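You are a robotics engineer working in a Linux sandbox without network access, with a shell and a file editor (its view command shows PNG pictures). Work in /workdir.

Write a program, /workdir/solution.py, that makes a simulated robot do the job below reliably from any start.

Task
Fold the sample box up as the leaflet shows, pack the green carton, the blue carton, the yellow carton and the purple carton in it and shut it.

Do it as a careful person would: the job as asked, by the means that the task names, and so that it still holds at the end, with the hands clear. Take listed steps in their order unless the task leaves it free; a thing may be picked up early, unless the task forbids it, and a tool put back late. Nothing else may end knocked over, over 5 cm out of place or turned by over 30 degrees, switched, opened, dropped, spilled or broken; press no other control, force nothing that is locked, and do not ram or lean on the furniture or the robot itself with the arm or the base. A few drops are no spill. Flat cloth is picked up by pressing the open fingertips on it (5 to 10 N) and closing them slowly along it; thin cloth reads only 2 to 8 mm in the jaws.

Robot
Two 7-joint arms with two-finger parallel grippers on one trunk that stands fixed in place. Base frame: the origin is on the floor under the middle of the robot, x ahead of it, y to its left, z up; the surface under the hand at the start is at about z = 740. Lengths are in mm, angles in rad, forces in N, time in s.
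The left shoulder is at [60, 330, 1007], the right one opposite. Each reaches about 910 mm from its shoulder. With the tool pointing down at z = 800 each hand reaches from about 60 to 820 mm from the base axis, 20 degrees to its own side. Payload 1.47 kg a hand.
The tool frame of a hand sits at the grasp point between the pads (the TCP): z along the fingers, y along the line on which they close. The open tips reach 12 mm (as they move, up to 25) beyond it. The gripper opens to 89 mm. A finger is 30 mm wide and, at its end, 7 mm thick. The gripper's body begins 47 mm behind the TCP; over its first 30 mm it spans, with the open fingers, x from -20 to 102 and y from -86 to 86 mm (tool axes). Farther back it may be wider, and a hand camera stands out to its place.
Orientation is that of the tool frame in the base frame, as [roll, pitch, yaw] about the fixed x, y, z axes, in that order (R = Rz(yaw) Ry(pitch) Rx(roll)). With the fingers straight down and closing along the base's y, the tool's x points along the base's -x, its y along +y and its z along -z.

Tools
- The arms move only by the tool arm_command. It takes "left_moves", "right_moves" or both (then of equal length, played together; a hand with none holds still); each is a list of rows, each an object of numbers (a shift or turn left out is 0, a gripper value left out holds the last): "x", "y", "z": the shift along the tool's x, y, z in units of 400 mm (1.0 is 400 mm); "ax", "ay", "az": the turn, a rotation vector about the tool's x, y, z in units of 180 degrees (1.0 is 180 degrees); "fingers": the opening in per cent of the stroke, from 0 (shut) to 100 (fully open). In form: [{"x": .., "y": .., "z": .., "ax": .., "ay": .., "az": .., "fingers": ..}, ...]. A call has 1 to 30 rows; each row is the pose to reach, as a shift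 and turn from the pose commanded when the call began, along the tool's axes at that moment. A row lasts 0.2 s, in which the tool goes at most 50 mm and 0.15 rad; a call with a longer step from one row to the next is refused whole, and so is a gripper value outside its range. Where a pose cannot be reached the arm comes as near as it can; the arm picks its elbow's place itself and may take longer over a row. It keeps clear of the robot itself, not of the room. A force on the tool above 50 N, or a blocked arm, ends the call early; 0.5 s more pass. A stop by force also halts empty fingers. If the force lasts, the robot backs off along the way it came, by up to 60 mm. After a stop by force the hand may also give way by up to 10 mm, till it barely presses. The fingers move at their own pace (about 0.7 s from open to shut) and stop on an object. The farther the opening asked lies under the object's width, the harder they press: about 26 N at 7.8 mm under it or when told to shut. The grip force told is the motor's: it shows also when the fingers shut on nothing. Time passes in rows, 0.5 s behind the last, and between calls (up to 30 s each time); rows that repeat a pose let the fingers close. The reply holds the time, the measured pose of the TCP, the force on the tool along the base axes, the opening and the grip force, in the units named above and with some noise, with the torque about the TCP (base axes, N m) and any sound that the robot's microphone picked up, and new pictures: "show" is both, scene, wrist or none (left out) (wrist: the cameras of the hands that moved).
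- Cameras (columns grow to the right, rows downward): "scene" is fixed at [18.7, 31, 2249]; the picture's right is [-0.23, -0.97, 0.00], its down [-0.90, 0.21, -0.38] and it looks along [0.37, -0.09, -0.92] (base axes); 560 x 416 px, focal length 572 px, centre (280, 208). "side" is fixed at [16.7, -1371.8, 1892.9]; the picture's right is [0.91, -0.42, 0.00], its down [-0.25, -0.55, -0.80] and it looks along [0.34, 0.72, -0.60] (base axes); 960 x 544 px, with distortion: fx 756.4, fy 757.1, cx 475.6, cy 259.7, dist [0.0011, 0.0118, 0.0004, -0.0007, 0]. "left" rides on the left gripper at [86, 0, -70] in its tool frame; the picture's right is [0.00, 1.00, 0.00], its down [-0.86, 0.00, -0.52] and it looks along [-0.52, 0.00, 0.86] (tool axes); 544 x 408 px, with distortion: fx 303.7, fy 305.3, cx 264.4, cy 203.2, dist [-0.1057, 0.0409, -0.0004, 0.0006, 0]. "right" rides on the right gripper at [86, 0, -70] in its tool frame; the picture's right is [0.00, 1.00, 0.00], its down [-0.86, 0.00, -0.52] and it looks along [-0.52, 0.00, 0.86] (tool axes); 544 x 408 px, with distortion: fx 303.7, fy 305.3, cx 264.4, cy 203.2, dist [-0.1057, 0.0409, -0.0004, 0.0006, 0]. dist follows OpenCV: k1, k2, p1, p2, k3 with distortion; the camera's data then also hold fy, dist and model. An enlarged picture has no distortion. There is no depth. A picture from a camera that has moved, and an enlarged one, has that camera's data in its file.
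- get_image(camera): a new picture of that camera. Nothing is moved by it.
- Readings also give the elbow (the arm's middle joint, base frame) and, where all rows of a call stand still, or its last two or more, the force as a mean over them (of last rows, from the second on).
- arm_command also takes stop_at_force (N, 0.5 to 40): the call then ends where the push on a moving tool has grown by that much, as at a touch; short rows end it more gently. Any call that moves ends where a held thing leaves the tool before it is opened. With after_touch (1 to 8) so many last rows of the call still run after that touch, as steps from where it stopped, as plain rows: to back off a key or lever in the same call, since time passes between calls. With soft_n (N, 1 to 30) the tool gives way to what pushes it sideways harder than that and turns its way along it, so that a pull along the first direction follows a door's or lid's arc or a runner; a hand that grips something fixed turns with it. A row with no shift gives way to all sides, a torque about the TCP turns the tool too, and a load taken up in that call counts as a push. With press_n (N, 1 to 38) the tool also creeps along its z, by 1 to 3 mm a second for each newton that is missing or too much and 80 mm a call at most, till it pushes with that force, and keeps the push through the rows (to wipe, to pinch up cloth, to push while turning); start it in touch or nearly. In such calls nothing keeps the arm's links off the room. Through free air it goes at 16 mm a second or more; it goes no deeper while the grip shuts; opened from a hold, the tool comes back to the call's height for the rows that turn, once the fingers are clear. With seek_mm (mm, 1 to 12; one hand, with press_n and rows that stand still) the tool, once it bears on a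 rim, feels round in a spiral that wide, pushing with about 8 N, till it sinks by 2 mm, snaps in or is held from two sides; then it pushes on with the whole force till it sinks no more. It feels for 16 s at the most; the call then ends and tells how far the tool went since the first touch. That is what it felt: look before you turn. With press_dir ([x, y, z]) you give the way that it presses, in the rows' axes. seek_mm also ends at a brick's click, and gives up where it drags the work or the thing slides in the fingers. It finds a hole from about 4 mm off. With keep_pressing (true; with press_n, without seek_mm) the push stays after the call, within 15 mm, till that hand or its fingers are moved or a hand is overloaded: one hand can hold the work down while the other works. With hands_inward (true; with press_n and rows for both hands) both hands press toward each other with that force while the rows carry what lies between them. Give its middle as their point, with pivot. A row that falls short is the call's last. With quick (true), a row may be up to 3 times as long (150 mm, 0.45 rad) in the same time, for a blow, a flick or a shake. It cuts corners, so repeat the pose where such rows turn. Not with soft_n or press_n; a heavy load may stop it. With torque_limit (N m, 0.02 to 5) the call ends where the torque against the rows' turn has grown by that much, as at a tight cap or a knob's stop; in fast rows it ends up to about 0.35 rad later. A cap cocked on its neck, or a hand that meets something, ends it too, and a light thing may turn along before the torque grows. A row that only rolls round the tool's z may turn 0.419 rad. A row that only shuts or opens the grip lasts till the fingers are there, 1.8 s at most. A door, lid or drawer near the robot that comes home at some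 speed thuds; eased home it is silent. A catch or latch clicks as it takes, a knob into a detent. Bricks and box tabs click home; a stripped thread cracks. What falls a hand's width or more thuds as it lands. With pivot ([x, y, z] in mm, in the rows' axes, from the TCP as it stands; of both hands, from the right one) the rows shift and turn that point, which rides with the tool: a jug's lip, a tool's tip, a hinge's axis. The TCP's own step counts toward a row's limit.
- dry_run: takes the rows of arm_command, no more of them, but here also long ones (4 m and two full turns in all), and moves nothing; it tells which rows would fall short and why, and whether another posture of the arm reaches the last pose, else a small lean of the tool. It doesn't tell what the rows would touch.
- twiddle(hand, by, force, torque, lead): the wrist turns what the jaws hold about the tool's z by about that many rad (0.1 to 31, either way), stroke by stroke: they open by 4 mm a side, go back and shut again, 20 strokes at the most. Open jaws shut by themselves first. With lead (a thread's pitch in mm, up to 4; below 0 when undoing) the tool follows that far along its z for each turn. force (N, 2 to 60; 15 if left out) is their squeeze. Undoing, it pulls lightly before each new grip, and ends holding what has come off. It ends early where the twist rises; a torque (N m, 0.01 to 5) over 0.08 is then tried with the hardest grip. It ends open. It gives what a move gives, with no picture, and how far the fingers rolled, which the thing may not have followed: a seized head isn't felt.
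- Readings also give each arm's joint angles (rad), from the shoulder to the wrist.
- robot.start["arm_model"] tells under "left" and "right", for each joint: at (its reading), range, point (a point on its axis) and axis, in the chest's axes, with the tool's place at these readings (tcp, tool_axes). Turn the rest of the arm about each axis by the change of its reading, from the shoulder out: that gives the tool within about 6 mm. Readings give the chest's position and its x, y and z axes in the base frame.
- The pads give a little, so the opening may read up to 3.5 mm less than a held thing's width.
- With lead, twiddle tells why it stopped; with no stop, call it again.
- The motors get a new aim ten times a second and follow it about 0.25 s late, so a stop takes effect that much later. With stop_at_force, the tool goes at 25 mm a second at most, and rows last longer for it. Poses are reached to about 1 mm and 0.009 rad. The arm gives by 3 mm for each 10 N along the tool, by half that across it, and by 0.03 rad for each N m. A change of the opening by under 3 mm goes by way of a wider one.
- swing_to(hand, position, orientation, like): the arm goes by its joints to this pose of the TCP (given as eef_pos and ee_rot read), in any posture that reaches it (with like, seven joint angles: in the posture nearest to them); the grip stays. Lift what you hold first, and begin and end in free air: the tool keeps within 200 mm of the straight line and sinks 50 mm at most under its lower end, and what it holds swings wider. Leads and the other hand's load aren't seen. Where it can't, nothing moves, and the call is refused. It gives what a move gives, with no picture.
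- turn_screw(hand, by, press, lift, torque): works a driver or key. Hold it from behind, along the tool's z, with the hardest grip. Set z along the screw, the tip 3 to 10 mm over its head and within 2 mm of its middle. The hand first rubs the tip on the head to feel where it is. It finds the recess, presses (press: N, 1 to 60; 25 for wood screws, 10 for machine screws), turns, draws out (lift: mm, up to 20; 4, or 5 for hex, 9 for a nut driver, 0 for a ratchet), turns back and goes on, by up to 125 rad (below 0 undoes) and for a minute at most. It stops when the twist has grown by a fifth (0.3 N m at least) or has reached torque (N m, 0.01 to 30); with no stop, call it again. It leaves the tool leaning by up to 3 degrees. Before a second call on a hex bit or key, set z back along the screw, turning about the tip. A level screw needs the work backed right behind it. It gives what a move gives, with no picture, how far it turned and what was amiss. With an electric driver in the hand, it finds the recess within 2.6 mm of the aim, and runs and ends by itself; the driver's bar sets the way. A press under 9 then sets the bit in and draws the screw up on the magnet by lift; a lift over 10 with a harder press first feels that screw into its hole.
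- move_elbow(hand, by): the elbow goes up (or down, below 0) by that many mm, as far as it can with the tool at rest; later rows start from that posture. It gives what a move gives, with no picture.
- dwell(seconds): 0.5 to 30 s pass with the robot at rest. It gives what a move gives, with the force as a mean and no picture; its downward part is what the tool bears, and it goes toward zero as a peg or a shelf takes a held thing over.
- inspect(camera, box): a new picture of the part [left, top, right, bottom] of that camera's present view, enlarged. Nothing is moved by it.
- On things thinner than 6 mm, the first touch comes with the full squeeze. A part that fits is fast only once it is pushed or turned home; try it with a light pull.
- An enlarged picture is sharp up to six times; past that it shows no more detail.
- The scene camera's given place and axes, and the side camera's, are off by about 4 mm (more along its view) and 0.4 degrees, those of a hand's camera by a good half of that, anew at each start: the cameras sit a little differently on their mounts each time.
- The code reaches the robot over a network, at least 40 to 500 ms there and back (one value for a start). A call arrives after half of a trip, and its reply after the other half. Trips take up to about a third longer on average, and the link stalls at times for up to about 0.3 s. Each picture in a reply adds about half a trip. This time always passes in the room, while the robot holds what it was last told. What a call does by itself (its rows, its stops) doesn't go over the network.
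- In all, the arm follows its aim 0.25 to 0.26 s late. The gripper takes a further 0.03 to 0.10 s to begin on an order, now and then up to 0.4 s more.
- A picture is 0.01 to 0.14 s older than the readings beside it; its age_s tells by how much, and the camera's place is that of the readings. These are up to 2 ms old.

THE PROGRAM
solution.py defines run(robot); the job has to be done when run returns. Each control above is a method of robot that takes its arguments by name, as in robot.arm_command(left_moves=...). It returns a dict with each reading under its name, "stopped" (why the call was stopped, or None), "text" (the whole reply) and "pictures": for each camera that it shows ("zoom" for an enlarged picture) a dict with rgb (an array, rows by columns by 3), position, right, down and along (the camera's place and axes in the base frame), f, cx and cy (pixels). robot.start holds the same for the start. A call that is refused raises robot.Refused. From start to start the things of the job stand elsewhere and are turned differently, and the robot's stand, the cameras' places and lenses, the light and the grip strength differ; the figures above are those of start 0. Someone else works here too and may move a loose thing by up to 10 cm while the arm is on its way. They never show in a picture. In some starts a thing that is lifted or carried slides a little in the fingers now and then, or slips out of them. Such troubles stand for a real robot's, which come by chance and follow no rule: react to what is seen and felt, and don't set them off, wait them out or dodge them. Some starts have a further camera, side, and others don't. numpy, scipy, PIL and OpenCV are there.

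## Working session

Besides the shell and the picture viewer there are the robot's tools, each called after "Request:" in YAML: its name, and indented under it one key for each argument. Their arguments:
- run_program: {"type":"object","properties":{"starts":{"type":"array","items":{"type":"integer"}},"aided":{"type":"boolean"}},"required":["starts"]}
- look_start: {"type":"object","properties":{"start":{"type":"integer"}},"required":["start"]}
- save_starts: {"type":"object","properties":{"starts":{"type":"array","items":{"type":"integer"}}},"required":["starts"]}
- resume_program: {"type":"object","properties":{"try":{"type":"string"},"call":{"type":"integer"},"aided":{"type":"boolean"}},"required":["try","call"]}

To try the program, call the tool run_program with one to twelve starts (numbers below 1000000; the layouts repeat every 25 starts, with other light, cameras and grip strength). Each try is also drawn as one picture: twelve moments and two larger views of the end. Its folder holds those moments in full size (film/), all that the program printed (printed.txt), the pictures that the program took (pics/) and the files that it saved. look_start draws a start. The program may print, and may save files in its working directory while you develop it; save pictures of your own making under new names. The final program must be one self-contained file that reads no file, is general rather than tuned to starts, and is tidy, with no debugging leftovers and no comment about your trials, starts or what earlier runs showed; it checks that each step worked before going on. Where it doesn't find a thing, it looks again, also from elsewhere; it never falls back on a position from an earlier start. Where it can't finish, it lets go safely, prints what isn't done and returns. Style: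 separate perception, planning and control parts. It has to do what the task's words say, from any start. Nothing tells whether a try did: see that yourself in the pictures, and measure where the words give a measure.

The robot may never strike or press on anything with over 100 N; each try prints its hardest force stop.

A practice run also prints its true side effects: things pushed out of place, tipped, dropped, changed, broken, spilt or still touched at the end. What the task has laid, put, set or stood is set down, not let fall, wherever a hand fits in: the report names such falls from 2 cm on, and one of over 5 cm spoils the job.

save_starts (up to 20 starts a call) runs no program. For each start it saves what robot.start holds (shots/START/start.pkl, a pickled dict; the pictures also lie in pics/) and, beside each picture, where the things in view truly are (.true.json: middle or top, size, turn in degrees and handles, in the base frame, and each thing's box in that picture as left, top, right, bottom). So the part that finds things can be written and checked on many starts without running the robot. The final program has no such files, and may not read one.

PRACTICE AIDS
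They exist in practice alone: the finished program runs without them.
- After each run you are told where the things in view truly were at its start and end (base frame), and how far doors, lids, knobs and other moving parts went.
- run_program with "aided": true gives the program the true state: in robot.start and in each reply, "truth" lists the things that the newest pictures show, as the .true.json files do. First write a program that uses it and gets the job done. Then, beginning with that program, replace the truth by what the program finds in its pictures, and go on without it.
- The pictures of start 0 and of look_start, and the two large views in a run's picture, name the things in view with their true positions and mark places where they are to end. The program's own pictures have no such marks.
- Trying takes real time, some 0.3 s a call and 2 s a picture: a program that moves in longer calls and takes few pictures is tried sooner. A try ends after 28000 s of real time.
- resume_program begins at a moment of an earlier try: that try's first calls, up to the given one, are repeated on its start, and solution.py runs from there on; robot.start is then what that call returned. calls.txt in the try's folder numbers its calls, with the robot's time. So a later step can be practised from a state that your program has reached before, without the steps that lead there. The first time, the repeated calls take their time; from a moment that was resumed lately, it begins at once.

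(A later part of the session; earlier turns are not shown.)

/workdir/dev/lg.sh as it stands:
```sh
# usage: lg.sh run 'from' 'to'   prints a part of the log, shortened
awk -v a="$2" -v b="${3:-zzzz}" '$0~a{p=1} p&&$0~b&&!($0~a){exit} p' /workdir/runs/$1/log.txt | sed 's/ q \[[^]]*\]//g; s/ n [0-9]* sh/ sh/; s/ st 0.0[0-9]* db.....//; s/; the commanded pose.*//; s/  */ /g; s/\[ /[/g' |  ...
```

```bash
cd /workdir; W=190 sh dev/lg.sh 048_start22 'STEP pack purple 0' | head -90
```

```text
 277 620 STEP pack purple 0
 278 624 . take_up/travel R tip [97.8 288. 91.4] F [-0.1 0.1 -0.4] w 88.8
 279 624 SHOWS purple True ('700 -110 0', array([-1., -1., 0.]), (750.0, 0))
 279 624 PICK purple right 70.0 ('701 -110 -0', array([0.2, -1. , -0. ]), (750.0, 0))
 280 626 . pick/travel R tip [95.1 292.7 37.3] F [-0.3 1.4 0.4] w 88.8
 281 628 . _pick/pick R tip [93.3 292.8 13.7] F [0.3 -0.2 -0.9] w 88.8
 282 630 . _pick/pick R tip [93.3 292.8 7.4] F [-0.8 0.6 0.4] w 69.7
 283 631 . _pick/pick R tip [94.7 294.4 52.4] F [-0.3 0.2 -1.1] w 69.7
 284 634 . carry/travel R tip [207.4 2.4 49.9] F [0.4 1.2 -0.5] w 69.7
 285 636 . sight/travel L tip [-68.5 23.8 248.4] F [-0.7 0.4 0.5] w 88.8
 286 636 SEE UNSURE at 408 -20 -103.6 moved [1.9 0.1 -14.8] err [-53.2 74.6 29.7] sh 0.04 st 0.565 db 0.73 bw=8/21 lid=11/21 lw=96/102
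 287 639 . sight/travel L tip [-121.8 -19.6 278.7] F [0.8 -0.2 0. ] w 88.8
 288 639 SEE UNSURE at 407 -19 -103.5 moved [0.6 0.8 -14.8] err [-52.9 73.2 29.7] sh 0.03 st 0.344 db 0.62 bw=-23/21 lid=-30/20 lw=96/102
 288 639 SETBACK the box is not where it was
 289 641 . back_off R tip [207.5 2.2 51.5] F [0.6 0.1 -0.3] w 69.7
 290 643 . carry/travel R tip [95.2 291.2 56. ] F [-0.1 0.1 -1.3] w 69.7
 291 647 . back_off/put R tip [97.1 291.4 7.3] F [0.1 -0.1 -0.6] w 69.7
 291 647 ! stopped in row 13 (right hand): the force on the tool changed by as much as was asked
 292 648 . back_off/put R tip [97.2 291.4 13.5] F [0.1 0.8 0. ] w 88.3
 293 649 . back_off/put R tip [98.7 291.8 63.6] F [-0. -0.8 0.4] w 88.3
 294 650 . back_off L tip [-121.6 -19.5 278.7] F [0.6 0.1 -0.2] w 88.8 R tip [98.8 292. 63.6] F [-0.6 0.3 -0.5] w 88.3
 295 651 . back_off L tip [-121.6 -19.5 278.7] F [0.3 0.5 -0.5] w 88.8 R tip [98.1 290.9 102.9] F [0.4 0.6 -0.2] w 88.3
 296 654 . back_off/retire L tip [-350.6 85.2 189.1] F [0.2 0.3 0.2] w 88.8 R tip [313.9 72.6 186.4] F [0.7 -0.6 0.8] w 88.3
 297 656 . survey/travel L tip [-190.2 14.7 418.7] F [0.8 -0. 0.2] w 88.8 R tip [154.3 8. 419.6] F [-0.8 0.3 -0.3] w 88.3
 300 659 . survey/travel L tip [-188.7 140.4 392.8] F [-0.1 -0.3 0.8] w 88.8 R tip [149.8 128.3 392.5] F [-0.6 -0.2 -0.6] w 88.3
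 302 659 FIND purple ('699 -111 1', array([-0.6, 0. , 0.6]), (750.0, 0))
 302 659 SEE ok at 328 13 -133.2 moved [19.7 -14.8 3.5] err [1.1 -1. -0.1] sh 0.86 bw=21/19 lid=16/19 lw=96/102
 302 659 STEP pack purple 1
 303 663 . take_up/retire L tip [-335. -104.5 187.3] F [0.8 0. 0.3] w 88.8
 304 666 . take_up/travel R tip [-165.1 357.4 88.7] F [-0.3 0.4 0. ] w 88.3
 305 666 SHOWS purple True ('699 -111 1', array([-0.6, 0. , 0.6]), (750.0, 0))
 305 666 PICK purple right 70.0 ('700 -112 0', array([-0.3, -1. , 0.2]), (750.0, 0))
 306 668 . pick/travel R tip [-164.3 355.7 38.8] F [-0.5 -0.1 -0.5] w 88.3
 307 670 . _pick/pick R tip [-164.5 357.9 15.1] F [0.4 -0.7 0.2] w 88.3
 308 672 . _pick/pick R tip [-164.8 357.9 9.5] F [-0.9 -0. -0.1] w 70.2
 309 673 . _pick/pick R tip [-163.8 357. 55.3] F [0.3 -0.2 -0.6] w 70.2
 310 676 . carry/travel R tip [-210.4 0.6 54.3] F [0.1 -0.6 -1.4] w 70.2
 311 678 . carry/travel R tip [47.3 -21.4 52.6] F [-0.6 -0.4 -1.3] w 70.2
 312 681 . pack/put R tip [45.1 -16.8 12. ] F [0.7 -0.2 1.6] w 70.2
 312 681 ! stopped in row 11 (right hand): the force on the tool changed by as much as was asked
 313 682 . pack/put R tip [45.2 -16.8 13.8] F [-0.3 0.2 0.6] w 76.3
 314 684 . pack/put R tip [46.4 -16.7 58.8] F [-0.1 -0.2 0.2] w 76.3
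 315 686 . sight/travel R tip [25.8 47.4 253. ] F [0. 0. 1.] w 88.8
 316 686 SEE ok at 329 13 -133.3 moved [0.9 0.1 -0. ] err [0.4 -0.2 -0. ] sh 0.63 bw=13/19 lid=24/19 lw=96/102
 316 686 SHOWS purple True ('283 -8 -43', array([-1.4, -1. , -0.3]), (753.0, 0))
 316 686 STEP shut 0
 317 690 . shut/retire R tip [140.6 352.9 185.4] F [-0. -0.6 -0.6] w 88.8
 318 696 . swing_over/travel L tip [-31.8 -89.9 51.9] F [0.3 -0.4 -0.1] w 0.0 R tip [19.7 171.1 27.5] F [0.2 -0.2 0. ] w 80.1
 319 698 . shut/swing_over L tip [-13.9 -76.7 20.1] F [0. -3.3 0. ] w 0.0 R tip [22.6 150. 30.5] F [0.3 2. 1.6] w 80.4
 320 701 . shut/swing_over R tip [21.3 29.2 124.3] F [0.7 1.3 0.5] w 80.1
 321 704 . shut/swing_over R tip [23.8 -35.7 94.5] F [0.9 1.8 1.5] w 62.8
 322 706 . shut/swing_over R tip [22.7 -50.8 70. ] F [0.2 1.2 1.5] w 62.6
 323 710 . shut/back_up L tip [-206. -33.5 154.9] F [-0.6 0.4 0.1] w 0.0
 323 710 ! left hand out of reach, approached as far as the arm can: row 14 (row 14: the arm would meet the other arm; short by 8.0 mm and 0.087 rad)
 324 711 . shut/back_up L tip [-243. -78.3 35.4] F [0.5 -1. 0.6] w 0.0
 325 713 . shut/back_up L tip [-226.2 -68.2 36.4] F [0.6 0.8 0.2] w 0.0
 325 713 ! left hand out of reach, approached as far as the arm can: row 6 (row 6: the arm would meet the other arm; short by 8.0 mm and 0.035 rad)
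 326 714 . shut/back_up L tip [-226.2 -68.3 36.4] F [0.2 -0.6 -0.7] w 0.0
 326 714 ! left hand out of reach, approached as far as the arm can: row 1 (row 1: the arm would meet the other arm; short by 4.0 mm and 0.017 rad)
 327 714 . shut/back_up L tip [-226.4 -68.1 36.4] F [-0.1 1. 0.3] w 0.0
 327 714 ! left hand out of reach, approached as far as the arm can: row 1 (row 1: the arm would meet the other arm; short by 3.0 mm and 0.017 rad)
 328 716 . shut/tuck R tip [22.5 -40.2 65.1] F [0.9 0.1 0.9] w 37.6
 328 716 ! right hand out of reach, approached as far as the arm can: row 7 (row 7: the arm would meet the other arm; short by 6.0 mm and 0.157 rad)
 329 719 . shut/tuck L tip [-228.3 -69.5 36.3] F [0.4 0.2 1.6] w 0.0 R tip [20.9 -21.9 56.5] F [0.1 -0. 0.6] w 37.6
 330 720 . shut/tuck L tip [-228.3 -69.4 36.3] F [-0.4 -0.1 0.3] w 0.0 R tip [21.2 -26.4 56.8] F [0.1 0.5 1.1] w 37.6
 331 721 . shut/tuck L tip [-228.3 -69.4 36.3] F [0.8 -0.5 -0.5] w 0.0 R tip [22.3 -29.3 57. ] F [-1. 1.1 1.1] w 37.9
 332 722 . shut/tuck R tip [22. -36.4 50.7] F [0.7 0.6 1. ] w 37.6
 332 722 ! right hand out of reach, approached as far as the arm can: row 4 (row 4: the arm would meet the other arm; short by 5.0 mm and 0.052 rad)
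 333 724 . shut/tuck L tip [-228.8 -69. 36.3] F [-0.9 -0.7 0.5] w 0.0 R tip [22.7 -37.4 48.4] F [-0.6 -0.3 0.5] w 37.6
 334 726 . shut/tuck L tip [-226.5 -69.5 37.4] F [-0.1 0. 1. ] w 0.0 R tip [22.3 -33.9 46.6] F [0. -1.1 3. ] w 38.2
 335 727 . shut/tuck L tip [-226.6 -69.4 37.4] F [0.6 -0.1 -0.2] w 0.0 R tip [21.1 -35.2 48.3] F [0.1 3. 6.4] w 38.4
 336 728 . shut/tuck L tip [-226.6 -69.5 37.4] F [0.6 -0.4 -0.3] w 0.0 R tip [21.2 -36.1 47.2] F [-1.8 2.2 4.5] w 38.7
 337 733 . tuck/wait dwell (r F [-0.6 1.4 3.6])
 338 735 . shut/tuck R tip [24.5 -30.9 68.8] F [-0.1 0. 1.4] w 37.6
 339 737 . shut/tuck L tip [-202.8 -21.7 201. ] F [0.4 0.2 0.5] w 0.0
 339 737 ! left hand out of reach, approached as far as the arm can: row 10 (row 10: joint 7 at its end (1 is at the shoulder); short by 18.0 mm and 0.0 rad)
 340 738 . shut/retire L tip [-211.6 -24.4 223.2] F [1.3 0.2 -0.6] w 77.4
 340 738 ! left hand out of reach, approached as far as the arm can: row 2 (row 2: joint 7 at its end (1 is at the shoulder); short by 21.0 mm and 0.087 rad)
 341 741 . sight/travel R tip [50. 24.7 111.4] F [-1.1 -1. 2.5] w 89.4
 341 741 ! right hand out of reach, approached as far as the arm can: row 9 (row 9: the arm would meet the other arm; short by 6.0 mm and 0.122 rad)
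 342 742 . sight/travel R tip [50.1 24.7 110.9] F [1. -0.5 1.9] w 89.4
 342 742 ! right hand out of reach, approached as far as the arm can: row 1 (row 1: the arm would meet the other arm; short by 7.0 mm and 0.14 rad)
 342 742 SETBACK a hand did not get where it was sent
 343 742 . back_off L tip [-211.9 -24.9 227.3] F [0.4 -0.6 -0.7] w 88.3 R tip [50.1 24.7 110.9] F [0.2 -1.1 2.3] w 89.4
 344 743 . back_off L tip [-211.9 -24.9 227.3] F [-1.1 0.6 -0.4] w 88.3 R tip [50.1 24.7 111. ] F [0.3 -0.8 1.5] w 89.4
 345 744 . back_off/retire R tip [55.4 7.8 137.1] F [-0.2 0.2 0.4] w 88.6
 345 744 ! right hand out of reach, approached as far as the arm can: row 3 (row 3: the arm would meet the other arm; short by 23.0 mm and 0.105 rad)
 346 749 . retire/swing swing_to R tip [142.1 349.5 188.6] F [-0.7 0.7 0.3] w 88.6
 346 749 STEP shut 1
 347 752 . sight/travel R tip [48.3 95.2 249. ] F [0.1 -0.2 -0.5] w 88.6
```

```bash
cd /workdir; W=190 sh dev/lg.sh 048_start10 'STEP fold_back  0' | head -70; for s in 5 17 20; do echo == $s; W=170 sh dev/lg.sh 048_start$s 'STEP fold_back  0' 'STEP fold_flap' | grep -v "hold\|sight/"; done
```

```text
 136 335 STEP fold_back 0
 137 338 . hold_floor/retire (l F [-0.6 -1.6 31.9]) R tip [308.5 31.7 189.2] F [0.2 0.1 0.2] w 89.0
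 138 340 . hold/release L tip [-35.7 18.2 15. ] F [0.1 -0.1 0.8] w 0.0
 139 344 . hold/travel L tip [-30.5 -21.5 14.3] F [-0.6 1. -0.4] w 0.0
 140 346 . hold_floor/hold L tip [-29.9 -20.6 5.3] F [-6. -4.9 23.5] w 0.0
 141 348 . hold/bear L tip [-29.8 -20.5 5.3] F [-5.6 -3.9 27. ] w 0.0
 142 351 . sight/travel (l F [-5.5 -3.7 27. ]) R tip [67.1 9.1 241.9] F [-0.7 0.5 0.4] w 89.0
 143 351 SEE ok at 451 -22 -89.9 moved [-1.2 -0.6 0.1] err [1.7 -1.4 0.4] sh 0.98 iw=86/90 bw=1/0 lid=-1/?
 144 357 . pry_lid/travel (l F [-5. -3.4 26.4]) R tip [118.5 176. 14.5] F [-0.4 0.4 0.8] w 49.9
 145 360 . pry_lid/push_edge (l F [-5.2 -4.5 27.5]) R tip [123.3 160.9 2.9] F [3.7 9.1 1.1] w 51.7
 146 364 . fold_back/pry_lid (l F [-3.2 -3.8 26.5]) R tip [121.4 49. 118. ] F [0.5 0.1 0.2] w 50.0
 147 366 . fold_back/pry_lid (l F [-3.6 -4.1 27.8]) R tip [193.2 137.7 84.4] F [0.4 -0.6 -0.5] w 50.0
 148 370 . sight/travel (l F [-4.7 -4.2 30.1]) R tip [66.8 10.5 245.8] F [0.9 0.4 -0.8] w 88.7
 149 370 SEE ok at 450 -24 -91.0 moved [-1.3 -1.6 -1.1] err [2.2 -1.5 0.4] sh 0.97 iw=86/90 bw=2/1 lid=-2/?
 149 370 NOT DONE fold_back 
 149 370 STEP fold_back 1
 150 376 . pry_lid/travel (l F [-4.3 -4.2 28. ]) R tip [120.5 174.8 10.7] F [0.3 0.3 -0.2] w 49.5
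 151 379 . pry_lid/push_edge (l F [-3.4 -4. 28.5]) R tip [121.3 162.2 2.9] F [1.6 8.2 2.5] w 51.5
 152 384 . fold_back/pry_lid (l F [-2.2 -3.8 28.5]) R tip [120. 46.9 114.9] F [-0.6 0.1 0.5] w 49.7
 153 385 . fold_back/pry_lid (l F [-3.4 -5.2 29.3]) R tip [193.2 135.7 85.4] F [0.2 -0.2 -0.9] w 49.9
 154 390 . sight/travel (l F [-2.7 -4.1 27.6]) R tip [66.2 14.6 245.2] F [-0.4 0.5 -0.4] w 88.7
 155 390 SEE ok at 449 -25 -92.2 moved [-1.1 -1.4 -1.2] err [2. -1.1 0.4] sh 0.95 iw=86/90 bw=8/8 lid=21/?
 155 390 NOT DONE fold_back 
 155 390 STEP fold_back 2
 156 395 . pry_lid/travel (l F [-1.2 -3.3 28.3]) R tip [121.1 173.3 9.4] F [-0.6 0.4 0.2] w 49.8
 157 398 . pry_lid/push_edge (l F [-3. -4.6 28. ]) R tip [120.7 161.7 4.4] F [2.7 8.7 0.5] w 51.7
 158 402 . fold_back/pry_lid (l F [0.1 -4.1 27.7]) R tip [120.1 51.8 115.5] F [-0.1 -0.6 0.9] w 49.7
 159 404 . fold_back/pry_lid (l F [-1.3 -4.3 28.1]) R tip [194.9 138.8 86.4] F [0. 0. -0.6] w 50.1
 160 408 . sight/travel (l F [-1.5 -2.7 27.3]) R tip [68.2 15.5 244.6] F [0.8 0. -0.8] w 88.6
 161 408 SEE ok at 448 -26 -93.1 moved [-0.6 -0.8 -0.9] err [2. -1.3 0.4] sh 0.96 iw=86/90 bw=6/6 lid=17/?
 161 408 NOT DONE fold_back 
 162 411 . back_off/release L tip [-33.1 -20.2 17.2] F [0.7 0.6 0.2] w 0.0
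 163 413 . back_off L tip [-33. -20. 16.5] F [0.1 0.1 0.8] w 12.0 R tip [66.3 16.4 244.4] F [-0. 0.4 -0.4] w 88.6
 164 415 . back_off L tip [-33.6 -18.5 90.5] F [0.1 0.4 0.4] w 12.0 R tip [66.4 16.5 244.4] F [0.5 0.1 0. ] w 88.6
 165 419 . back_off/retire L tip [-360.6 18. 189.6] F [0.5 -0.2 0.3] w 88.7 R tip [301.1 53.8 189.8] F [0.3 1.1 0.1] w 88.6
== 5
 145 329 STEP fold_back 0
 152 344 SEE ok at 488 -22 271.1 moved [-2. 0.3 0.1] err [0.6 -0.7 0.3] sh 0.95 wt=92/87 iw=86/92 bw=0/0 lid=-0/? ls=96/90 rs=96/90
 153 349 . pry_lid/travel (l F [-5.2 -5.2 28.5]) R tip [123.1 175.8 8.1] F [-0.8 0.3 -0.5] w 49.9
 154 352 . pry_lid/push_edge (l F [-4.7 -6.7 29.9]) R tip [123.4 160.4 4.2] F [3.7 9.1 0.6] w 51.8
 155 356 . fold_back/pry_lid (l F [-4.7 -5.5 29.2]) R tip [119.6 47.6 119.5] F [0. 0.1 -0.9] w 50.0
 156 358 . fold_back/pry_lid (l F [-3.8 -4.8 29.7]) R tip [193.4 136.4 85.3] F [0.7 0.3 0.5] w 50.0
 158 363 SEE ok at 487 -24 270.0 moved [-0.9 -1.9 -1.2] err [1. -0.5 0.2] sh 0.92 wt=92/87 iw=86/92 bw=1/1 lid=-1/? ls=96/90 rs=96/90
 158 363 NOT DONE fold_back 
 158 363 STEP fold_back 1
 159 369 . pry_lid/travel (l F [-2.4 -4.7 26.6]) R tip [120.1 173.6 8.9] F [1. 0.4 0.6] w 50.1
 160 371 . pry_lid/push_edge (l F [-3.2 -5.7 27.8]) R tip [122.6 161.1 4.3] F [2.2 8.7 0.5] w 51.5
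 161 375 . fold_back/pry_lid (l F [-2.3 -4.9 28. ]) R tip [121.2 49.6 122.4] F [0.7 1.3 5.6] w 50.3
 162 377 . fold_back/pry_lid (l F [-2.6 -5.1 28.6]) R tip [195.2 137.6 86.5] F [1. -0.1 0.1] w 49.9
 164 381 SEE ok at 485 -25 268.7 moved [-1.3 -1.4 -1.2] err [1.3 -1. 0. ] sh 0.92 wt=92/87 iw=86/92 bw=16/18 lid=24/? ls=96/90 rs=96/90
 165 386 . raise_back/travel (l F [-1.4 -4.8 26.8]) R tip [69. 178.6 69.8] F [-0.5 0.7 0.3] w 84.9
 166 389 . fold_back/raise_back (l F [-1.2 -3.7 26. ]) R tip [71. 19.7 124.6] F [-0.4 1.9 0.9] w 85.2
 167 391 . raise_back/pinch (l F [-0.9 -4.3 27. ]) R tip [71.7 64.6 127.1] F [1.1 2.8 2.8] w 4.1
 168 396 . fold_back/raise_back (l F [-0.7 -4.2 27. ]) R tip [72.5 40.3 131.5] F [-1. 3.5 -6.8] w 3.6
 169 398 . fold_back/raise_back (l F [-0.4 -2.6 26.6]) R tip [72.4 42. 131. ] F [0.8 1.2 0.3] w 13.9
 170 399 . fold_back/raise_back (l F [-0.7 -5.9 26.4]) R tip [68.3 42.5 134.4] F [0.1 0.2 1.1] w 39.9
 171 401 . raise_back/pinch (l F [-1.6 -3.5 27. ]) R tip [70.9 63.1 133.4] F [2.3 1.8 2.3] w 3.5
 172 403 . fold_back/raise_back (l F [-0.8 -2.2 26.8]) R tip [71.4 202.6 11.6] F [-2.2 5.8 2.4] w 3.1
 173 405 . fold_back/raise_back (l F [-1.2 -2.5 26.3]) R tip [71.6 203.9 12.9] F [-0.4 4.2 1.3] w 14.4
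 178 414 . fold_back/crease_flap (l F [-0.9 -2.6 13. ]) R tip [36.8 182.5 22.8] F [1.2 2.9 -0.2] w 45.9
 179 416 . fold_back/crease_flap (l F [-1.1 -2.7 12.5]) R tip [36.2 170.7 25.4] F [0.7 4.9 3.1] w 46.0
 180 418 . fold_back/crease_flap (l F [-0.7 -4.3 12.2]) R tip [36.1 192.8 68.3] F [0.5 -1.2 -0.5] w 44.9
== 17
 182 419 STEP fold_back 0
 189 435 SEE ok at 414 -21 -88.5 moved [-1.2 0.7 -0.2] err [0.6 0.1 0.5] sh 0.96 bw=1/0 lid=-2/? ls=97/90 rs=96/90
 190 440 . pry_lid/travel (l F [-4.8 -3. 29.3]) R tip [119.4 173.8 7.7] F [-0. -0.1 0.7] w 49.7
 191 443 . pry_lid/push_edge (l F [-4.2 -4.9 29.4]) R tip [122.1 160.5 4.2] F [2.3 7.3 0.1] w 51.2
 192 447 . fold_back/pry_lid (l F [-3.8 -3.8 29.3]) R tip [118.7 47.2 117.4] F [0.8 1.1 0.4] w 49.4
 193 449 . fold_back/pry_lid (l F [-2.9 -3.2 29.2]) R tip [193.3 135.4 84.8] F [-0.6 -0.9 0.5] w 49.4
 195 453 SEE ok at 413 -23 -89.4 moved [-1.3 -2. -1. ] err [1.3 0. 0.4] sh 0.94 bw=4/3 lid=-2/? ls=97/90 rs=96/90
 195 453 NOT DONE fold_back 
 195 453 STEP fold_back 1
 196 459 . pry_lid/travel (l F [-2.4 -3.1 28.7]) R tip [119.4 175.2 11.5] F [0.1 0.4 -0.9] w 49.5
 197 462 . pry_lid/push_edge (l F [-2.8 -3.6 28.8]) R tip [122.2 160.8 3.2] F [1.4 8.3 1.5] w 51.4
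 198 466 . fold_back/pry_lid (l F [-3.2 -4.4 28.5]) R tip [121.4 45.7 116.6] F [0.1 1.6 0.9] w 49.9
 199 468 . fold_back/pry_lid (l F [-2.9 -4.5 29.5]) R tip [196.2 134.4 83.2] F [0.8 0.9 0.5] w 49.6
 201 472 SEE ok at 412 -23 -90.5 moved [-1.1 -0.7 -1. ] err [0.9 -0.1 0.4] sh 0.92 bw=31/32 lid=3/? ls=97/90 rs=96/90
 202 477 . raise_back/travel (l F [-2.1 -3.4 27.2]) R tip [68.4 179.8 71.6] F [-0.8 -0.1 0. ] w 84.8
 203 480 . fold_back/raise_back (l F [-2.4 -2.9 28.7]) R tip [71.3 19.4 122.8] F [-0.3 -0. 1.3] w 85.3
 204 482 . raise_back/pinch (l F [-1.2 -2.6 28.3]) R tip [71.2 62.6 123.4] F [1.5 0.7 4.3] w 3.3
 205 487 . fold_back/raise_back (l F [-0.1 -3.6 28.1]) R tip [71.7 40.9 122.3] F [0.8 3.2 -3.7] w 3.3
 206 488 . fold_back/raise_back (l F [-0.9 -4. 27.9]) R tip [71.7 41. 122.1] F [-0.8 0.2 0.3] w 14.2
 207 490 . fold_back/raise_back (l F [-0.1 -3. 27.4]) R tip [68.4 41.5 133.2] F [-0.6 0.5 -1.1] w 39.9
 208 492 . raise_back/pinch (l F [-0.6 -2.6 28.4]) R tip [71.4 62.8 132.5] F [3.3 -0.1 1.4] w 3.1
 209 494 . fold_back/raise_back (l F [-1.4 -1. 27.5]) R tip [72.5 202.2 10.6] F [-0.2 3.7 2. ] w 2.7
 210 496 . fold_back/raise_back (l F [-0.1 -1.4 27.3]) R tip [73.5 204.5 11.5] F [-0.8 4. 1.4] w 14.6
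 215 506 . fold_back/crease_flap (l F [-0.6 -2. 15.3]) R tip [37.7 181.6 22.9] F [1.2 2.6 0.7] w 45.7
 216 508 . fold_back/crease_flap (l F [-1.1 -2.4 15.2]) R tip [36.6 170.5 25.4] F [1.8 4.9 1.2] w 45.7
 217 510 . fold_back/crease_flap (l F [-0.2 -2.7 14.7]) R tip [35.5 192.7 67.8] F [0.4 -0.1 0.4] w 45.0
== 20
 147 388 STEP fold_back 0
 154 404 SEE ok at 415 -22 -89.2 moved [-1.9 0.3 -0.1] err [1.4 0.3 0.5] sh 0.92 bw=1/0 lid=-1/? rs=95/90
 155 411 . pry_lid/travel (l F [-4.3 -2.7 29. ]) R tip [122.1 175.6 9.3] F [0.2 -0. -0.4] w 49.9
 156 414 . pry_lid/push_edge (l F [-4.7 -3.5 29.1]) R tip [120.8 161.6 3.4] F [1.5 7.9 0.1] w 51.3
 157 418 . fold_back/pry_lid (l F [-4.4 -3.4 28.7]) R tip [120.8 48.9 117.2] F [0.3 -0.4 -0.1] w 49.6
 158 420 . fold_back/pry_lid (l F [-4.5 -4.5 28.9]) R tip [193.9 136.8 85.2] F [-0.2 -0.8 -0.7] w 49.6
 160 424 SEE ok at 415 -24 -90.1 moved [-0.9 -1.4 -0.9] err [1.8 0. 0.2] sh 0.93 bw=2/1 lid=-1/? rs=95/90
 160 424 NOT DONE fold_back 
 160 424 STEP fold_back 1
 161 431 . pry_lid/travel (l F [-3.2 -3.5 27.6]) R tip [118.5 174.1 10.4] F [0.3 0.6 0.1] w 49.9
 162 434 . pry_lid/push_edge (l F [-2.5 -3.8 28.3]) R tip [123.2 160.5 3.2] F [2.7 8.4 0.6] w 51.2
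 163 438 . fold_back/pry_lid (l F [-2.9 -5. 27.2]) R tip [121.2 47.4 118.3] F [0.5 2.1 0.7] w 49.9
 164 440 . fold_back/pry_lid (l F [-3. -3.9 27.9]) R tip [194.5 135.6 86.7] F [-0.5 -0.7 -0.1] w 49.6
 166 445 SEE ok at 414 -25 -91.1 moved [-1. -1.1 -1. ] err [1.8 -0.1 0.2] sh 0.94 bw=31/32 lid=3/? rs=95/90
 167 450 . raise_back/travel (l F [-2.1 -3.4 27. ]) R tip [69. 180.9 73.1] F [-0.8 -0.1 0.1] w 85.0
 168 454 . fold_back/raise_back (l F [-2.7 -3.4 28.1]) R tip [72.4 19. 122.2] F [-1.1 0.8 0.2] w 85.0
 169 456 . raise_back/pinch (l F [-1.7 -3.3 27.3]) R tip [71.9 61.9 124.8] F [1.5 1.4 2.7] w 3.2
 170 461 . fold_back/raise_back (l F [-2.6 -3. 26.4]) R tip [72.2 41.1 124.4] F [0.9 4.2 -7.1] w 3.2
 171 463 . fold_back/raise_back (l F [-2. -2.3 26.7]) R tip [72. 41.8 123.5] F [-0.3 1.2 0.5] w 13.9
 172 464 . fold_back/raise_back (l F [-1.6 -3.3 27.5]) R tip [68.2 40.7 133.4] F [0.3 0.8 -0.3] w 39.8
 173 467 . raise_back/pinch (l F [-0.6 -2.6 26.2]) R tip [70.3 62.3 132.1] F [-1.4 -0.1 2.7] w 3.2
 174 469 . fold_back/raise_back (l F [-2. -2.1 26.5]) R tip [71.3 202.6 12.6] F [-1. 4.7 1.9] w 3.2
 175 472 . fold_back/raise_back (l F [-0.9 -1.9 26.3]) R tip [72.3 203.3 13.8] F [0.3 3.6 0.1] w 14.5
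 180 483 . fold_back/crease_flap (l F [-0.8 -2.6 14.7]) R tip [35.2 182.2 22.3] F [1.4 1.6 0.9] w 46.2
 181 485 . fold_back/crease_flap (l F [-1.8 -2.2 14.6]) R tip [34.6 170.2 25.7] F [-1.9 5. 2.4] w 46.3
 182 487 . fold_back/crease_flap (l F [-0.9 -2.4 14. ]) R tip [35.8 193.1 67.2] F [-0.4 -0.1 -0.5] w 45.2
```

```bash
cd /workdir; for r in runs/04[568]_*; do awk -v r=${r#runs/} '/pry_lid\/travel/{match($0,/R tip \[[^]]*\]/); t=substr($0,RSTART+6,RLENGTH-6)} /pry_lid\/push_edge/{match($0,/R tip.* w [0-9.]*/); a=substr($0,RSTART+6,RLENGTH-6); match($0,/q \[[^]]*\]/); q=substr($0,RSTART,RLENGTH); k=1; next} k==1&&/pry_lid/{match($0,/R tip.* w /); b=substr($0,RSTART+6,RLENGTH-9); k=2} k==2&&/SEE/{match($0,/bw=[^ ]* lid=[^ ]*/); c=substr($0,RSTART,RLENGTH); print r,pe,t,a,"|",b,c; k=0} /SEE/{match($0,/err \[[^]]*\]/); pe=substr($0,RSTART,RLENGTH)}' $r/log.txt; done | sed 's/  */ /g; s/\[ /[/g'
```

```text
045_start0 err [-1.3 -0.4 -0. ] [120.1 173.8 8.9] [123.3 161.7 3.4] F [2.2 7.9 -0.7] w 51.8 | [121.9 50.8 119.3] F [1.1 1.5 4. ] bw=13/14 lid=27/?
045_start21 err [-0.2 0.1 0.3] [119.9 175.7 11.2] [121.3 161.9 3.1] F [2.1 6.9 1. ] w 51.4 | [120.2 50.2 119.8] F [-0.3 2.1 4.8] bw=12/14 lid=28/?
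046_start10 err [1.6 -1.5 0.3] [121. 174.6 12.4] [121. 162.5 3.1] F [2.4 7.6 1.1] w 51.8 | [120.5 51. 119.2] F [2.1 1.2 3.8] bw=12/14 lid=28/?
046_start15 err [-0.8 -0.1 -0.8] [123.6 171.9 11.2] [121.7 161.9 3.2] F [3.7 9.1 0.7] w 52.3 | [121.2 51. 118.9] F [4.2 1.3 3.8] bw=15/14 lid=25/?
046_start3 err [1.1 -1.6 0.3] [120. 175.8 9.8] [122.2 162. 3.3] F [3.1 8.5 0.4] w 51.5 | [121. 49.4 119.7] F [1. 2.3 3.7] bw=13/14 lid=26/?
046_start4 err [1.1 -0.6 0.3] [123.2 172.5 11.2] [120.4 162.5 2.7] F [2.4 8.7 0.2] w 51.5 | [119.8 50.4 120. ] F [2.3 1.3 4.2] bw=13/14 lid=27/?
046_start5 err [1.4 -1. -0.1] [123. 170.7 9.5] [122. 161.6 3.6] F [3.8 8.5 0.6] w 51.8 | [120. 49.9 119. ] F [3.3 2.3 4. ] bw=12/13 lid=28/?
046_start5 err [1.4 -0.8 0.2] [121.5 172.6 11.7] [120.6 162.2 3.3] F [1.8 7.7 0.9] w 51.7 | [121.5 161.2 3.6] F [0.3 -0.2 0.9] bw=15/17 lid=23/?
046_start7 err [1.6 -1.6 0.3] [121.4 175.1 9.5] [122.4 161.4 4.5] F [2.8 8.6 1. ] w 51.6 | [120.4 50.9 121.4] F [1.9 1.4 4.3] bw=14/17 lid=25/?
046_start8 err [0. 0.7 0.1] [122.1 172.3 11.3] [119.8 162. 3. ] F [1.2 9.2 0. ] w 51.6 | [119.4 49.4 119.2] F [2.3 0.2 3.5] bw=12/13 lid=28/?
046_start9 err [1.5 0.7 0.6] [120.2 172.4 3.6] [121.8 160. 3.9] F [3.2 6.8 0.2] w 52.2 | [121.4 49.5 123.5] F [-1. 1.4 6.3] bw=22/24 lid=21/?
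048_start1 err [0.6 -0. 0.3] [120.4 173.2 9.9] [123. 160.2 3.4] F [3.1 9.8 -0.4] w 51.7 | [120.8 49.5 120. ] F [0.9 1.4 4.4] bw=14/16 lid=27/?
048_start10 err [1.7 -1.4 0.4] [118.5 176. 14.5] [123.3 160.9 2.9] F [3.7 9.1 1.1] w 51.7 | [121.4 49. 118. ] F [0.5 0.1 0.2] bw=2/1 lid=-2/?
048_start10 err [2.2 -1.5 0.4] [120.5 174.8 10.7] [121.3 162.2 2.9] F [1.6 8.2 2.5] w 51.5 | [120. 46.9 114.9] F [-0.6 0.1 0.5] bw=8/8 lid=21/?
048_start10 err [2. -1.1 0.4] [121.1 173.3 9.4] [120.7 161.7 4.4] F [2.7 8.7 0.5] w 51.7 | [120.1 51.8 115.5] F [-0.1 -0.6 0.9] bw=6/6 lid=17/?
048_start11 err [0.1 -0.3 0. ] [120. 175.1 9.3] [122.1 161.1 4.5] F [3. 8.6 -0.7] w 51.5 | [120.4 50.5 120.6] F [3. 1. 4.9] bw=14/15 lid=24/?
048_start12 err [0.3 -0.3 0.4] [118.7 173.7 8.6] [123.3 160.9 2.9] F [1.9 8.4 -0.5] w 51.5 | [122.1 50.1 119.7] F [0.6 2.5 4.5] bw=12/14 lid=28/?
048_start14 err [0.5 -0.4 0.6] [123.2 175.3 13. ] [121.4 161.1 3.4] F [4.9 10.2 0.2] w 51.7 | [118.9 48.6 117.9] F [1.3 1.2 2.2] bw=9/10 lid=29/?
048_start16 err [0.3 -0.1 -0.2] [120.6 174.6 10.7] [122.2 161.5 3.1] F [2.7 8.7 0. ] w 51.7 | [122.2 51.4 120.7] F [2.5 1.8 5.4] bw=17/17 lid=22/?
048_start17 err [0.6 0.1 0.5] [119.4 173.8 7.7] [122.1 160.5 4.2] F [2.3 7.3 0.1] w 51.2 | [118.7 47.2 117.4] F [0.8 1.1 0.4] bw=4/3 lid=-2/?
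048_start17 err [1.3 0. 0.4] [119.4 175.2 11.5] [122.2 160.8 3.2] F [1.4 8.3 1.5] w 51.4 | [121.4 45.7 116.6] F [0.1 1.6 0.9] bw=31/32 lid=3/?
048_start2 err [1.5 -0.6 0.3] [117.8 175.2 8. ] [122.4 161.4 4.1] F [1.9 5.5 -0.3] w 51.6 | [120.9 50.9 122.3] F [1.2 2.4 5.2] bw=16/17 lid=23/?
048_start20 err [1.4 0.3 0.5] [122.1 175.6 9.3] [120.8 161.6 3.4] F [1.5 7.9 0.1] w 51.3 | [120.8 48.9 117.2] F [0.3 -0.4 -0.1] bw=2/1 lid=-1/?
048_start20 err [1.8 0. 0.2] [118.5 174.1 10.4] [123.2 160.5 3.2] F [2.7 8.4 0.6] w 51.2 | [121.2 47.4 118.3] F [0.5 2.1 0.7] bw=31/32 lid=3/?
048_start22 err [2.5 -0.7 0.7] [123.6 175.8 9.7] [120.5 162. 4. ] F [2.2 6.9 -0.3] w 51.2 | [119.4 49.4 123.3] F [0.7 1.3 4.2] bw=16/18 lid=24/?
048_start5 err [0.6 -0.7 0.3] [123.1 175.8 8.1] [123.4 160.4 4.2] F [3.7 9.1 0.6] w 51.8 | [119.6 47.6 119.5] F [0. 0.1 -0.9] bw=1/1 lid=-1/?
048_start5 err [1. -0.5 0.2] [120.1 173.6 8.9] [122.6 161.1 4.3] F [2.2 8.7 0.5] w 51.5 | [121.2 49.6 122.4] F [0.7 1.3 5.6] bw=16/18 lid=24/?
048_start6 err [-0.5 -0.2 -0. ] [116.1 175.5 13.7] [121.9 163.1 2.9] F [1.8 8. 2.3] w 51.5 | [122.8 51. 119. ] F [0.3 1.8 4.6] bw=16/17 lid=25/?
```

```bash
cd /workdir; W=170 sh dev/lg.sh 048_start6 'STEP fold_side right 0' 'STEP fold_side left' | head -40; W=170 sh dev/lg.sh 048_start14 'STEP fold_ears right 0' 'STEP fold_front' | head -50
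```

```text
 62 147 STEP fold_side right 0
 63 152 . hold_floor/retire R tip [309.6 82.5 188.1] F [-0.4 -1.1 0.8] w 88.8
 64 156 . hold/travel L tip [-35.9 -0.2 13.2] F [-0.3 0.2 0. ] w 0.0
 65 158 . hold_floor/hold L tip [-34.3 0.2 3.3] F [-1.9 -4. 19.9] w 0.0
 66 160 . hold/bear L tip [-34.3 0.3 3.2] F [-2. -3.3 24.2] w 0.0
 67 162 . sight/travel (l F [-1.9 -2.9 23.2]) R tip [67.1 25. 245.3] F [0.2 0.1 -0.3] w 88.8
 68 162 SEE ok at 405 -19 -90.4 moved [0.6 -0.1 -0.1] err [-0.8 -0.2 -0.1] sh 0.77 
 69 166 . pry/travel (l F [-0.9 -3.7 21.9]) R tip [126.9 1. 12.3] F [-0.8 -0.4 -0.9] w 45.4
 70 169 . pry/push_edge (l F [-3.5 -2.9 23.7]) R tip [116.4 -0.3 2.7] F [15.5 0.4 7.8] w 48.7
 71 174 . fold_up/pry (l F [-4.2 -3.3 23.4]) R tip [114.5 -1.7 29.7] F [-1.1 -0.5 0.9] w 45.2
 72 180 . fold_up/fold_over (l F [-3.7 -3.5 23.3]) R tip [56.3 -0.8 8.7] F [-0.5 0.8 -0.2] w 45.2
 73 187 . fold_over/wait dwell (l F [-3.2 -2.8 23. ])
 74 190 . fold_up/fold_over (l F [-3.8 -3.2 24.2]) R tip [113.9 -0.4 75.3] F [0.1 0.1 0.1] w 45.2
 75 192 . sight/travel (l F [-3.5 -2.1 23.1]) R tip [68.7 20.5 246.8] F [0.9 -0.2 0.1] w 88.8
 76 192 SEE ok at 405 -18 -90.5 moved [0.2 0.4 -0.1] err [-0.3 -0.6 0.1] sh 0.77 rs=17/8 rbe=1/? rfe=-2/?
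 76 192 NOT DONE fold_side right
 76 192 STEP fold_side right 1
 77 196 . pry/travel (l F [-2.9 -2.7 22.7]) R tip [127.7 2.3 11.8] F [0.5 -0.7 0.2] w 45.5
 78 199 . pry/push_edge (l F [-5.3 -2.4 24.7]) R tip [115.8 1.7 2.6] F [15.8 1.7 6.4] w 47.7
 79 204 . fold_up/pry (l F [-4.6 -2.2 23.3]) R tip [112.9 0. 28.2] F [0.9 -0.4 0.4] w 44.8
 80 210 . fold_up/fold_over (l F [-4.1 -2.7 23.9]) R tip [56.8 0.1 13.7] F [7.5 -5.1 18.8] w 47.1
 81 217 . fold_over/wait dwell (l F [-4.8 -1.6 22.6]) (r F [6. -3.5 17.1])
 82 220 . fold_up/fold_over (l F [-4.2 -1.2 23.3]) R tip [113. 0.4 74.2] F [-0.7 0.5 0.2] w 45.0
 83 222 . sight/travel (l F [-4.1 -2.4 23.2]) R tip [61.3 24.8 245.5] F [-0.5 1. 1. ] w 88.7
 84 222 SEE ok at 406 -17 -90.6 moved [0.3 1.3 -0.1] err [-0.4 -0.3 0.1] sh 0.83 rs=94/94 rbe=-42/? rfe=-43/?
 112 265 STEP fold_ears right 0
 113 267 . retire/release R tip [36.2 -1.6 14.7] F [-1.2 0.1 -0.7] w 0.0
 114 270 . hold_floor/retire R tip [310.7 116.9 188.5] F [-0.1 0.5 -0.5] w 88.5
 115 273 . hold/travel L tip [-36.2 19.8 14.3] F [0.2 -1.3 0.1] w 0.3
 116 275 . hold_floor/hold L tip [-34.9 19.1 3.2] F [-2.8 -2.7 22.5] w 0.3
 117 276 . hold/bear L tip [-34.9 19.1 3.2] F [-1.9 -2.4 22. ] w 0.3
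 118 279 . sight/travel (l F [-2.1 -1.9 22.4]) R tip [65.6 28.2 245.3] F [-0.3 -0. -0.1] w 88.5
 119 279 SEE ok at 370 -20 -90.2 moved [-0. -3.5 0.9] err [-0.1 -0.6 0.1] sh 0.85 ls=94/88
 120 282 . fold_ear/travel (l F [-2.5 -2.2 22.3]) R tip [174.4 93.7 9.7] F [-0.2 -0.6 -0.1] w 31.5
 121 287 . fold_ears/fold_ear (l F [-2.9 -5.7 24.7]) R tip [92. 27.6 11.3] F [0.7 2.3 3.2] w 33.1
 122 289 . fold_ears/fold_ear (l F [-3. -5.8 25.6]) R tip [102.5 26.9 10.9] F [0.6 -0.4 4.1] w 11.4
 123 291 . fold_ears/fold_ear (l F [-3.3 -5.4 24.4]) R tip [94.3 26.1 61.5] F [0.7 -1.3 -0.2] w 31.6
 124 294 . fold_ear/travel (l F [-4.2 -5.8 24.5]) R tip [173.9 -89.8 9.8] F [0. -0.1 0.1] w 31.6
 125 298 . fold_ears/fold_ear (l F [-2.1 -5.1 24.2]) R tip [93.4 -26. 8.6] F [0.3 -0.1 0.1] w 31.6
 126 300 . fold_ears/fold_ear (l F [-2.1 -4.4 24.8]) R tip [103.3 -25.3 9. ] F [-1.2 -1. 0.8] w 10.9
 127 302 . fold_ears/fold_ear (l F [-2.3 -5.2 23.5]) R tip [93.1 -25.6 60.6] F [-0.5 0.4 0.8] w 31.8
 128 304 . sight/travel (l F [-2.7 -4.1 24.1]) R tip [66.4 34.5 246.2] F [-1.1 -0.5 -0.2] w 88.6
 129 304 SEE ok at 366 -21 -91.2 moved [-4.1 -1.3 -1. ] err [1.5 -1.7 1. ] sh 0.54 ls=94/88 rs=96/?
 129 304 NOT DONE fold_ears right
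 129 304 STEP fold_ears right 1
 130 308 . fold_ear/travel (l F [-2. -4.1 22.9]) R tip [173.3 88.1 9.7] F [0.3 0.4 -0.1] w 31.9
 131 312 . fold_ears/fold_ear (l F [-1.6 -3.7 23.6]) R tip [93.8 27.2 9.2] F [-1.1 -0. -0.7] w 31.9
 132 314 . fold_ears/fold_ear (l F [-1.9 -3.1 22.9]) R tip [104.2 27.9 9.8] F [-1. -0.2 1.1] w 11.7
 133 316 . fold_ears/fold_ear (l F [-1.9 -3.7 23.9]) R tip [93.2 26.4 59.5] F [0.3 -0.2 1. ] w 32.0
 134 318 . sight/travel (l F [-2.1 -2.9 23.6]) R tip [66.3 35.7 245.1] F [0.3 0.2 0. ] w 88.9
 135 318 SEE ok at 366 -23 -90.6 moved [-0.3 -2.2 0.6] err [3.2 -3.1 1.4] sh 0.57 ls=94/88 rs=98/?
```

```bash
cd /workdir; for s in 2 12 14 17 22; do echo == $s; grep -n "SETBACK" runs/048_start$s/log.txt | head -4 | while IFS=: read n rest; do sed -n "$((n-5)),$((n))p" runs/048_start$s/log.txt; awk -v n=$n 'NR>n&&/FIND|SHOWS|PICK/{print; if(++k==3)exit}' runs/048_start$s/log.txt; echo; done; done | sed 's/ q \[[^]]*\]//g; s/  */ /g; s/\[ /[/g; s/array//' | cut -c1-150 | head -120
```

```text
== 2
 257 636 SHOWS purple True ('440 -395 15', ([3.5, 4.6, 0. ]), (750.0, 0))
 257 636 PICK purple right 70.0 ('437 -402 15', ([0.2, -1.6, 0.3]), (750.0, 0))
 258 639 . pick/travel R tip [380. 79.4 38.7] F [1.1 -0.2 0.2] w 89.1
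 259 641 . _pick/pick R tip [378.3 79.4 13.8] F [-0.4 -0.7 -0.3] w 89.1
 260 642 . _pick/pick R tip [378.4 79.4 5.5] F [0.2 0. -1.3] w 62.2
 260 642 SETBACK the carton is not in the fingers
 265 652 SHOWS purple False ('437 -402 15', ([51.2, 19.4, 0.3]), (750.0, 0))
 265 652 FIND purple ('391 -421 12', ([5.1, 0. , -3. ]), (750.0, 0))
 267 655 SHOWS purple True ('391 -421 12', ([5.1, 0. , -3. ]), (750.0, 0))

== 12
 190 457 PICK green left 70.0 ('563 298 41', ([-0.1, 1.5, -0.1]), (750.0, 0))
 191 459 . pick/travel L tip [-319.3 79.1 36.7] F [0.3 0.1 0. ] w 88.8
 192 461 . _pick/pick L tip [-320.1 81.1 14.3] F [-0.6 0.1 0. ] w 88.8
 193 462 . _pick/pick L tip [-320.1 81.3 8.4] F [-0.4 0.5 0.1] w 70.1
 194 464 . _pick/pick L tip [-319. 80.2 51.3] F [-0.2 -0.2 -0.6] w 61.0
 194 464 SETBACK the carton is not in the fingers
 199 471 SHOWS green True ('563 298 41', ([0.9, 1.5, -0.1]), (750.0, 0))
 199 471 PICK green left 70.0 ('562 298 41', ([0.3, 0.7, 0.2]), (750.0, 0))
 213 494 SHOWS green True ('505 28 -1', ([0.5, 0.1, -0.4]), (753.0, 0))

== 14
 223 544 PICK green left 70.0 ('470 299 91', ([1.6, 0.9, -0.2]), (750.0, 0))
 224 547 . pick/travel L tip [-326.8 88.5 36.7] F [-0. 0.8 0.2] w 88.8
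 225 548 . _pick/pick L tip [-324.6 90.9 13.3] F [-0.4 -0.6 -0.5] w 88.8
 226 550 . _pick/pick L tip [-325.6 90.3 7.1] F [-0.6 -0.2 0.1] w 69.7
 227 551 . _pick/pick L tip [-325.2 91.3 50.1] F [-0.2 -0.5 -1. ] w 61.1
 227 551 SETBACK the carton is not in the fingers
 232 562 SHOWS green True ('470 299 91', ([-2.4, -5.1, 7.8]), (750.0, 0))
 232 562 PICK green left 70.0 ('473 304 83', ([1.3, 0.5, -0.4]), (750.0, 0))
 246 588 SHOWS green True ('391 26 -4', ([2.9, 0.8, -0.8]), (753.0, 0))

 248 592 SHOWS blue True ('359 298 26', ([0.5, 3.4, -1.8]), (750.0, 0))
 248 592 PICK blue left 70.0 ('359 295 28', ([0.3, 0. , -0.4]), (750.0, 0))
 249 594 . pick/travel L tip [-313.1 -19.2 36.6] F [-0.5 -0.2 -0.5] w 88.8
 250 596 . _pick/pick L tip [-313.6 -21.9 20.8] F [0.7 -0.4 2.8] w 88.8
 250 596 ! stopped in row 5 (left hand): the force on the tool changed by as much as was asked; the commanded pose now lies on the row's line, as far 
 250 596 SETBACK the fingers came down on something
 255 604 SHOWS blue False ('359 295 28', ([-19.7, 84. , 0.6]), (750.0, 0))
 255 604 FIND blue ('380 212 27', ([0.7, 0.9, 0.4]), (750.0, 0))
 257 606 SHOWS blue True ('380 212 27', ([0.7, 0.9, 0.4]), (750.0, 0))

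== 17
 11 23 SHOWS green True ('434 211 157', ([-3. , 3.9, 0.1]), (750.0, 0))
 11 23 PICK green left 70.0 ('440 208 157', ([3.1, 0.6, 0.3]), (750.0, 0))
 12 26 . pick/travel L tip [-91.5 -247.8 37.7] F [-0.2 -0. -0.7] w 88.8
 13 27 . _pick/pick L tip [-92.9 -250. 13.3] F [0.1 0. 0.1] w 88.8
 14 29 . _pick/pick L tip [-92.9 -250.1 5.1] F [-0.4 0.5 -0.1] w 61.8
 14 29 SETBACK the carton is not in the fingers
 19 36 SHOWS green False ('440 208 157', ([-51.9, -12.4, 0.3]), (750.0, 0))
 19 36 FIND green ('496 221 157', ([3.5, 1.1, 0.3]), (750.0, 0))
 21 38 SHOWS green True ('496 221 157', ([3.5, 1.1, 0.3]), (750.0, 0))

 287 677 . _pick/pick R tip [296.7 236.1 13.2] F [-0.4 0.4 0.7] w 88.8
 288 679 . _pick/pick R tip [296.7 235.6 7. ] F [-0.2 1. -0.1] w 70.2
 289 680 . _pick/pick R tip [296.7 235.2 51.8] F [-0.4 -0.7 -1.3] w 70.2
 290 683 . carry/travel R tip [241.8 91.6 49.8] F [-1.3 0.4 -0.4] w 62.4
 290 683 ! stopped in row 10 (right hand): the held thing left the tool; the commanded pose is now the measured one
 290 683 SETBACK stopped in row 10 (right hand): the held thing left the tool; the commanded pose is now the measured one
 295 691 SHOWS yellow False ('629 -325 90', ([75.2, -25.3, 35.1]), (750.0, 0))
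 295 691 FIND yellow ('555 -300 56', ([1.3, -0.4, 0.8]), (750.0, 0))
 297 694 SHOWS yellow True ('555 -300 56', ([1.3, -0.4, 0.8]), (750.0, 0))

 319 739 . carry/travel L tip [-211.1 0.2 54.6] F [-1.1 -0. -0.1] w 70.0
 320 742 . sight/travel R tip [67.1 26.9 247.2] F [-0.1 0.2 1. ] w 88.9
 321 742 SEE UNSURE at 387 -8 -91.4 moved [-16.7 10.3 0.6] err [50.9 66. -46.1] n 3 sh 0.01 st 0.538 db 2.75 bw=13/25 lid=-4/1 ls=97/90 lw=96/101 rs=9
 322 744 . sight/travel R tip [121.7 -17.4 283.5] F [-0.1 -0.7 0.3] w 88.9
 323 744 SEE UNSURE at 404 -19 -92.0 moved [-0. 0. 0.] err [70.3 70.3 -46.7] n 5 sh 0.01 st 0.570 db 2.76 bw=13/25 lid=-4/1 ls=97/90 lw=96/101 rs=96/9
 323 744 SETBACK the box is not where it was
 337 766 FIND purple ('697 50 1', ([0.8, 0.1, 0.1]), (750.0, 0))
 340 774 SHOWS purple True ('697 50 1', ([0.8, 0.1, 0.1]), (750.0, 0))
 340 774 PICK purple left 70.0 ('697 50 1', ([0.6, 0.3, -0. ]), (750.0, 0))

== 22
 220 518 SHOWS green True ('370 330 0', ([1., 0., 0.]), (750.0, 0))
 220 518 PICK green left 70.0 ('367 329 0', ([-1.7, -0.8, 0.3]), (750.0, 0))
 221 520 . pick/travel L tip [-350.3 -28.8 37.3] F [0.1 -0.9 0.7] w 88.7
 222 522 . _pick/pick L tip [-352.4 -31.8 13.5] F [-0.1 -0.1 -1.7] w 88.7
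 223 523 . _pick/pick L tip [-352.4 -32. 5.1] F [-0.1 0.2 -0.5] w 61.9
 223 523 SETBACK the carton is not in the fingers
 228 530 SHOWS green False ('367 329 0', ([-42.7, -60.8, 0.3]), (750.0, 0))
 228 530 FIND green ('408 389 0', ([-1.9, -1.2, 0.5]), (750.0, 0))
 230 532 SHOWS green True ('408 389 0', ([-1.9, -1.2, 0.5]), (750.0, 0))

 284 634 . carry/travel R tip [207.4 2.4 49.9] F [0.4 1.2 -0.5] w 69.7
 285 636 . sight/travel L tip [-68.5 23.8 248.4] F [-0.7 0.4 0.5] w 88.8
 286 636 SEE UNSURE at 408 -20 -103.6 moved [1.9 0.1 -14.8] err [-53.2 74.6 29.7] n 10 sh 0.04 st 0.565 db 0.73 bw=8/21 lid=11/21 lw=96/102
 287 639 . sight/travel L tip [-121.8 -19.6 278.7] F [0.8 -0.2 0. ] w 88.8
 288 639 SEE UNSURE at 407 -19 -103.5 moved [0.6 0.8 -14.8] err [-52.9 73.2 29.7] n 16 sh 0.03 st 0.344 db 0.62 bw=-23/21 lid=-30/20 lw=96/102
 288 639 SETBACK the box is not where it was
 302 659 FIND purple ('699 -111 1', ([-0.6, 0. , 0.6]), (750.0, 0))
 305 666 SHOWS purple True ('699 -111 1', ([-0.6, 0. , 0.6]), (750.0, 0))
 305 666 PICK purple right 70.0 ('700 -112 0', ([-0.3, -1. , 0.2]), (750.0, 0))

 340 738 ! left hand out of reach, approached as far as the arm can: row 2 (row 2: joint 7 at its end (1 is at the shoulder); short by 21.0 mm and 0.0
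 341 741 . sight/travel R tip [50. 24.7 111.4] F [-1.1 -1. 2.5] w 89.4
 341 741 ! right hand out of reach, approached as far as the arm can: row 9 (row 9: the arm would meet the other arm; short by 6.0 mm and 0.122 rad)
 342 742 . sight/travel R tip [50.1 24.7 110.9] F [1. -0.5 1.9] w 89.4
 342 742 ! right hand out of reach, approached as far as the arm can: row 1 (row 1: the arm would meet the other arm; short by 7.0 mm and 0.14 rad)
 342 742 SETBACK a hand did not get where it was sent

 348 752 SEE ok at 334 6 -142.8 moved [5.6 -7.4 -9.5] err [0.7 -0.4 0.2] n 239 sh 0.88 st 0.004 db 0.18 bw=52/52 lid=52/50 lw=96/101
 349 755 . shut/retire R tip [82.3 358. 185.7] F [0.2 0.2 -0.5] w 88.6
 350 756 . swing_over/travel L tip [-208.6 -74.4 215.8] F [-0.7 0.4 -0.3] w 0.2 R tip [80.7 347.3 186.2] F [0.8 -0.3 0.3] w 79.8
 350 756 ! left hand out of reach, approached as far as the arm can: row 2 (row 2: joint 7 at its end (1 is at the shoulder); short by 4.0 mm and 0.05
 351 758 . swing_over/travel L tip [-189. -105.3 139.9] F [-0.7 -0.4 0.5] w 0.2 R tip [94.5 338. 142.5] F [0.3 -0.6 -0.3] w 79.8
 351 758 SETBACK a hand did not get where it was sent
```

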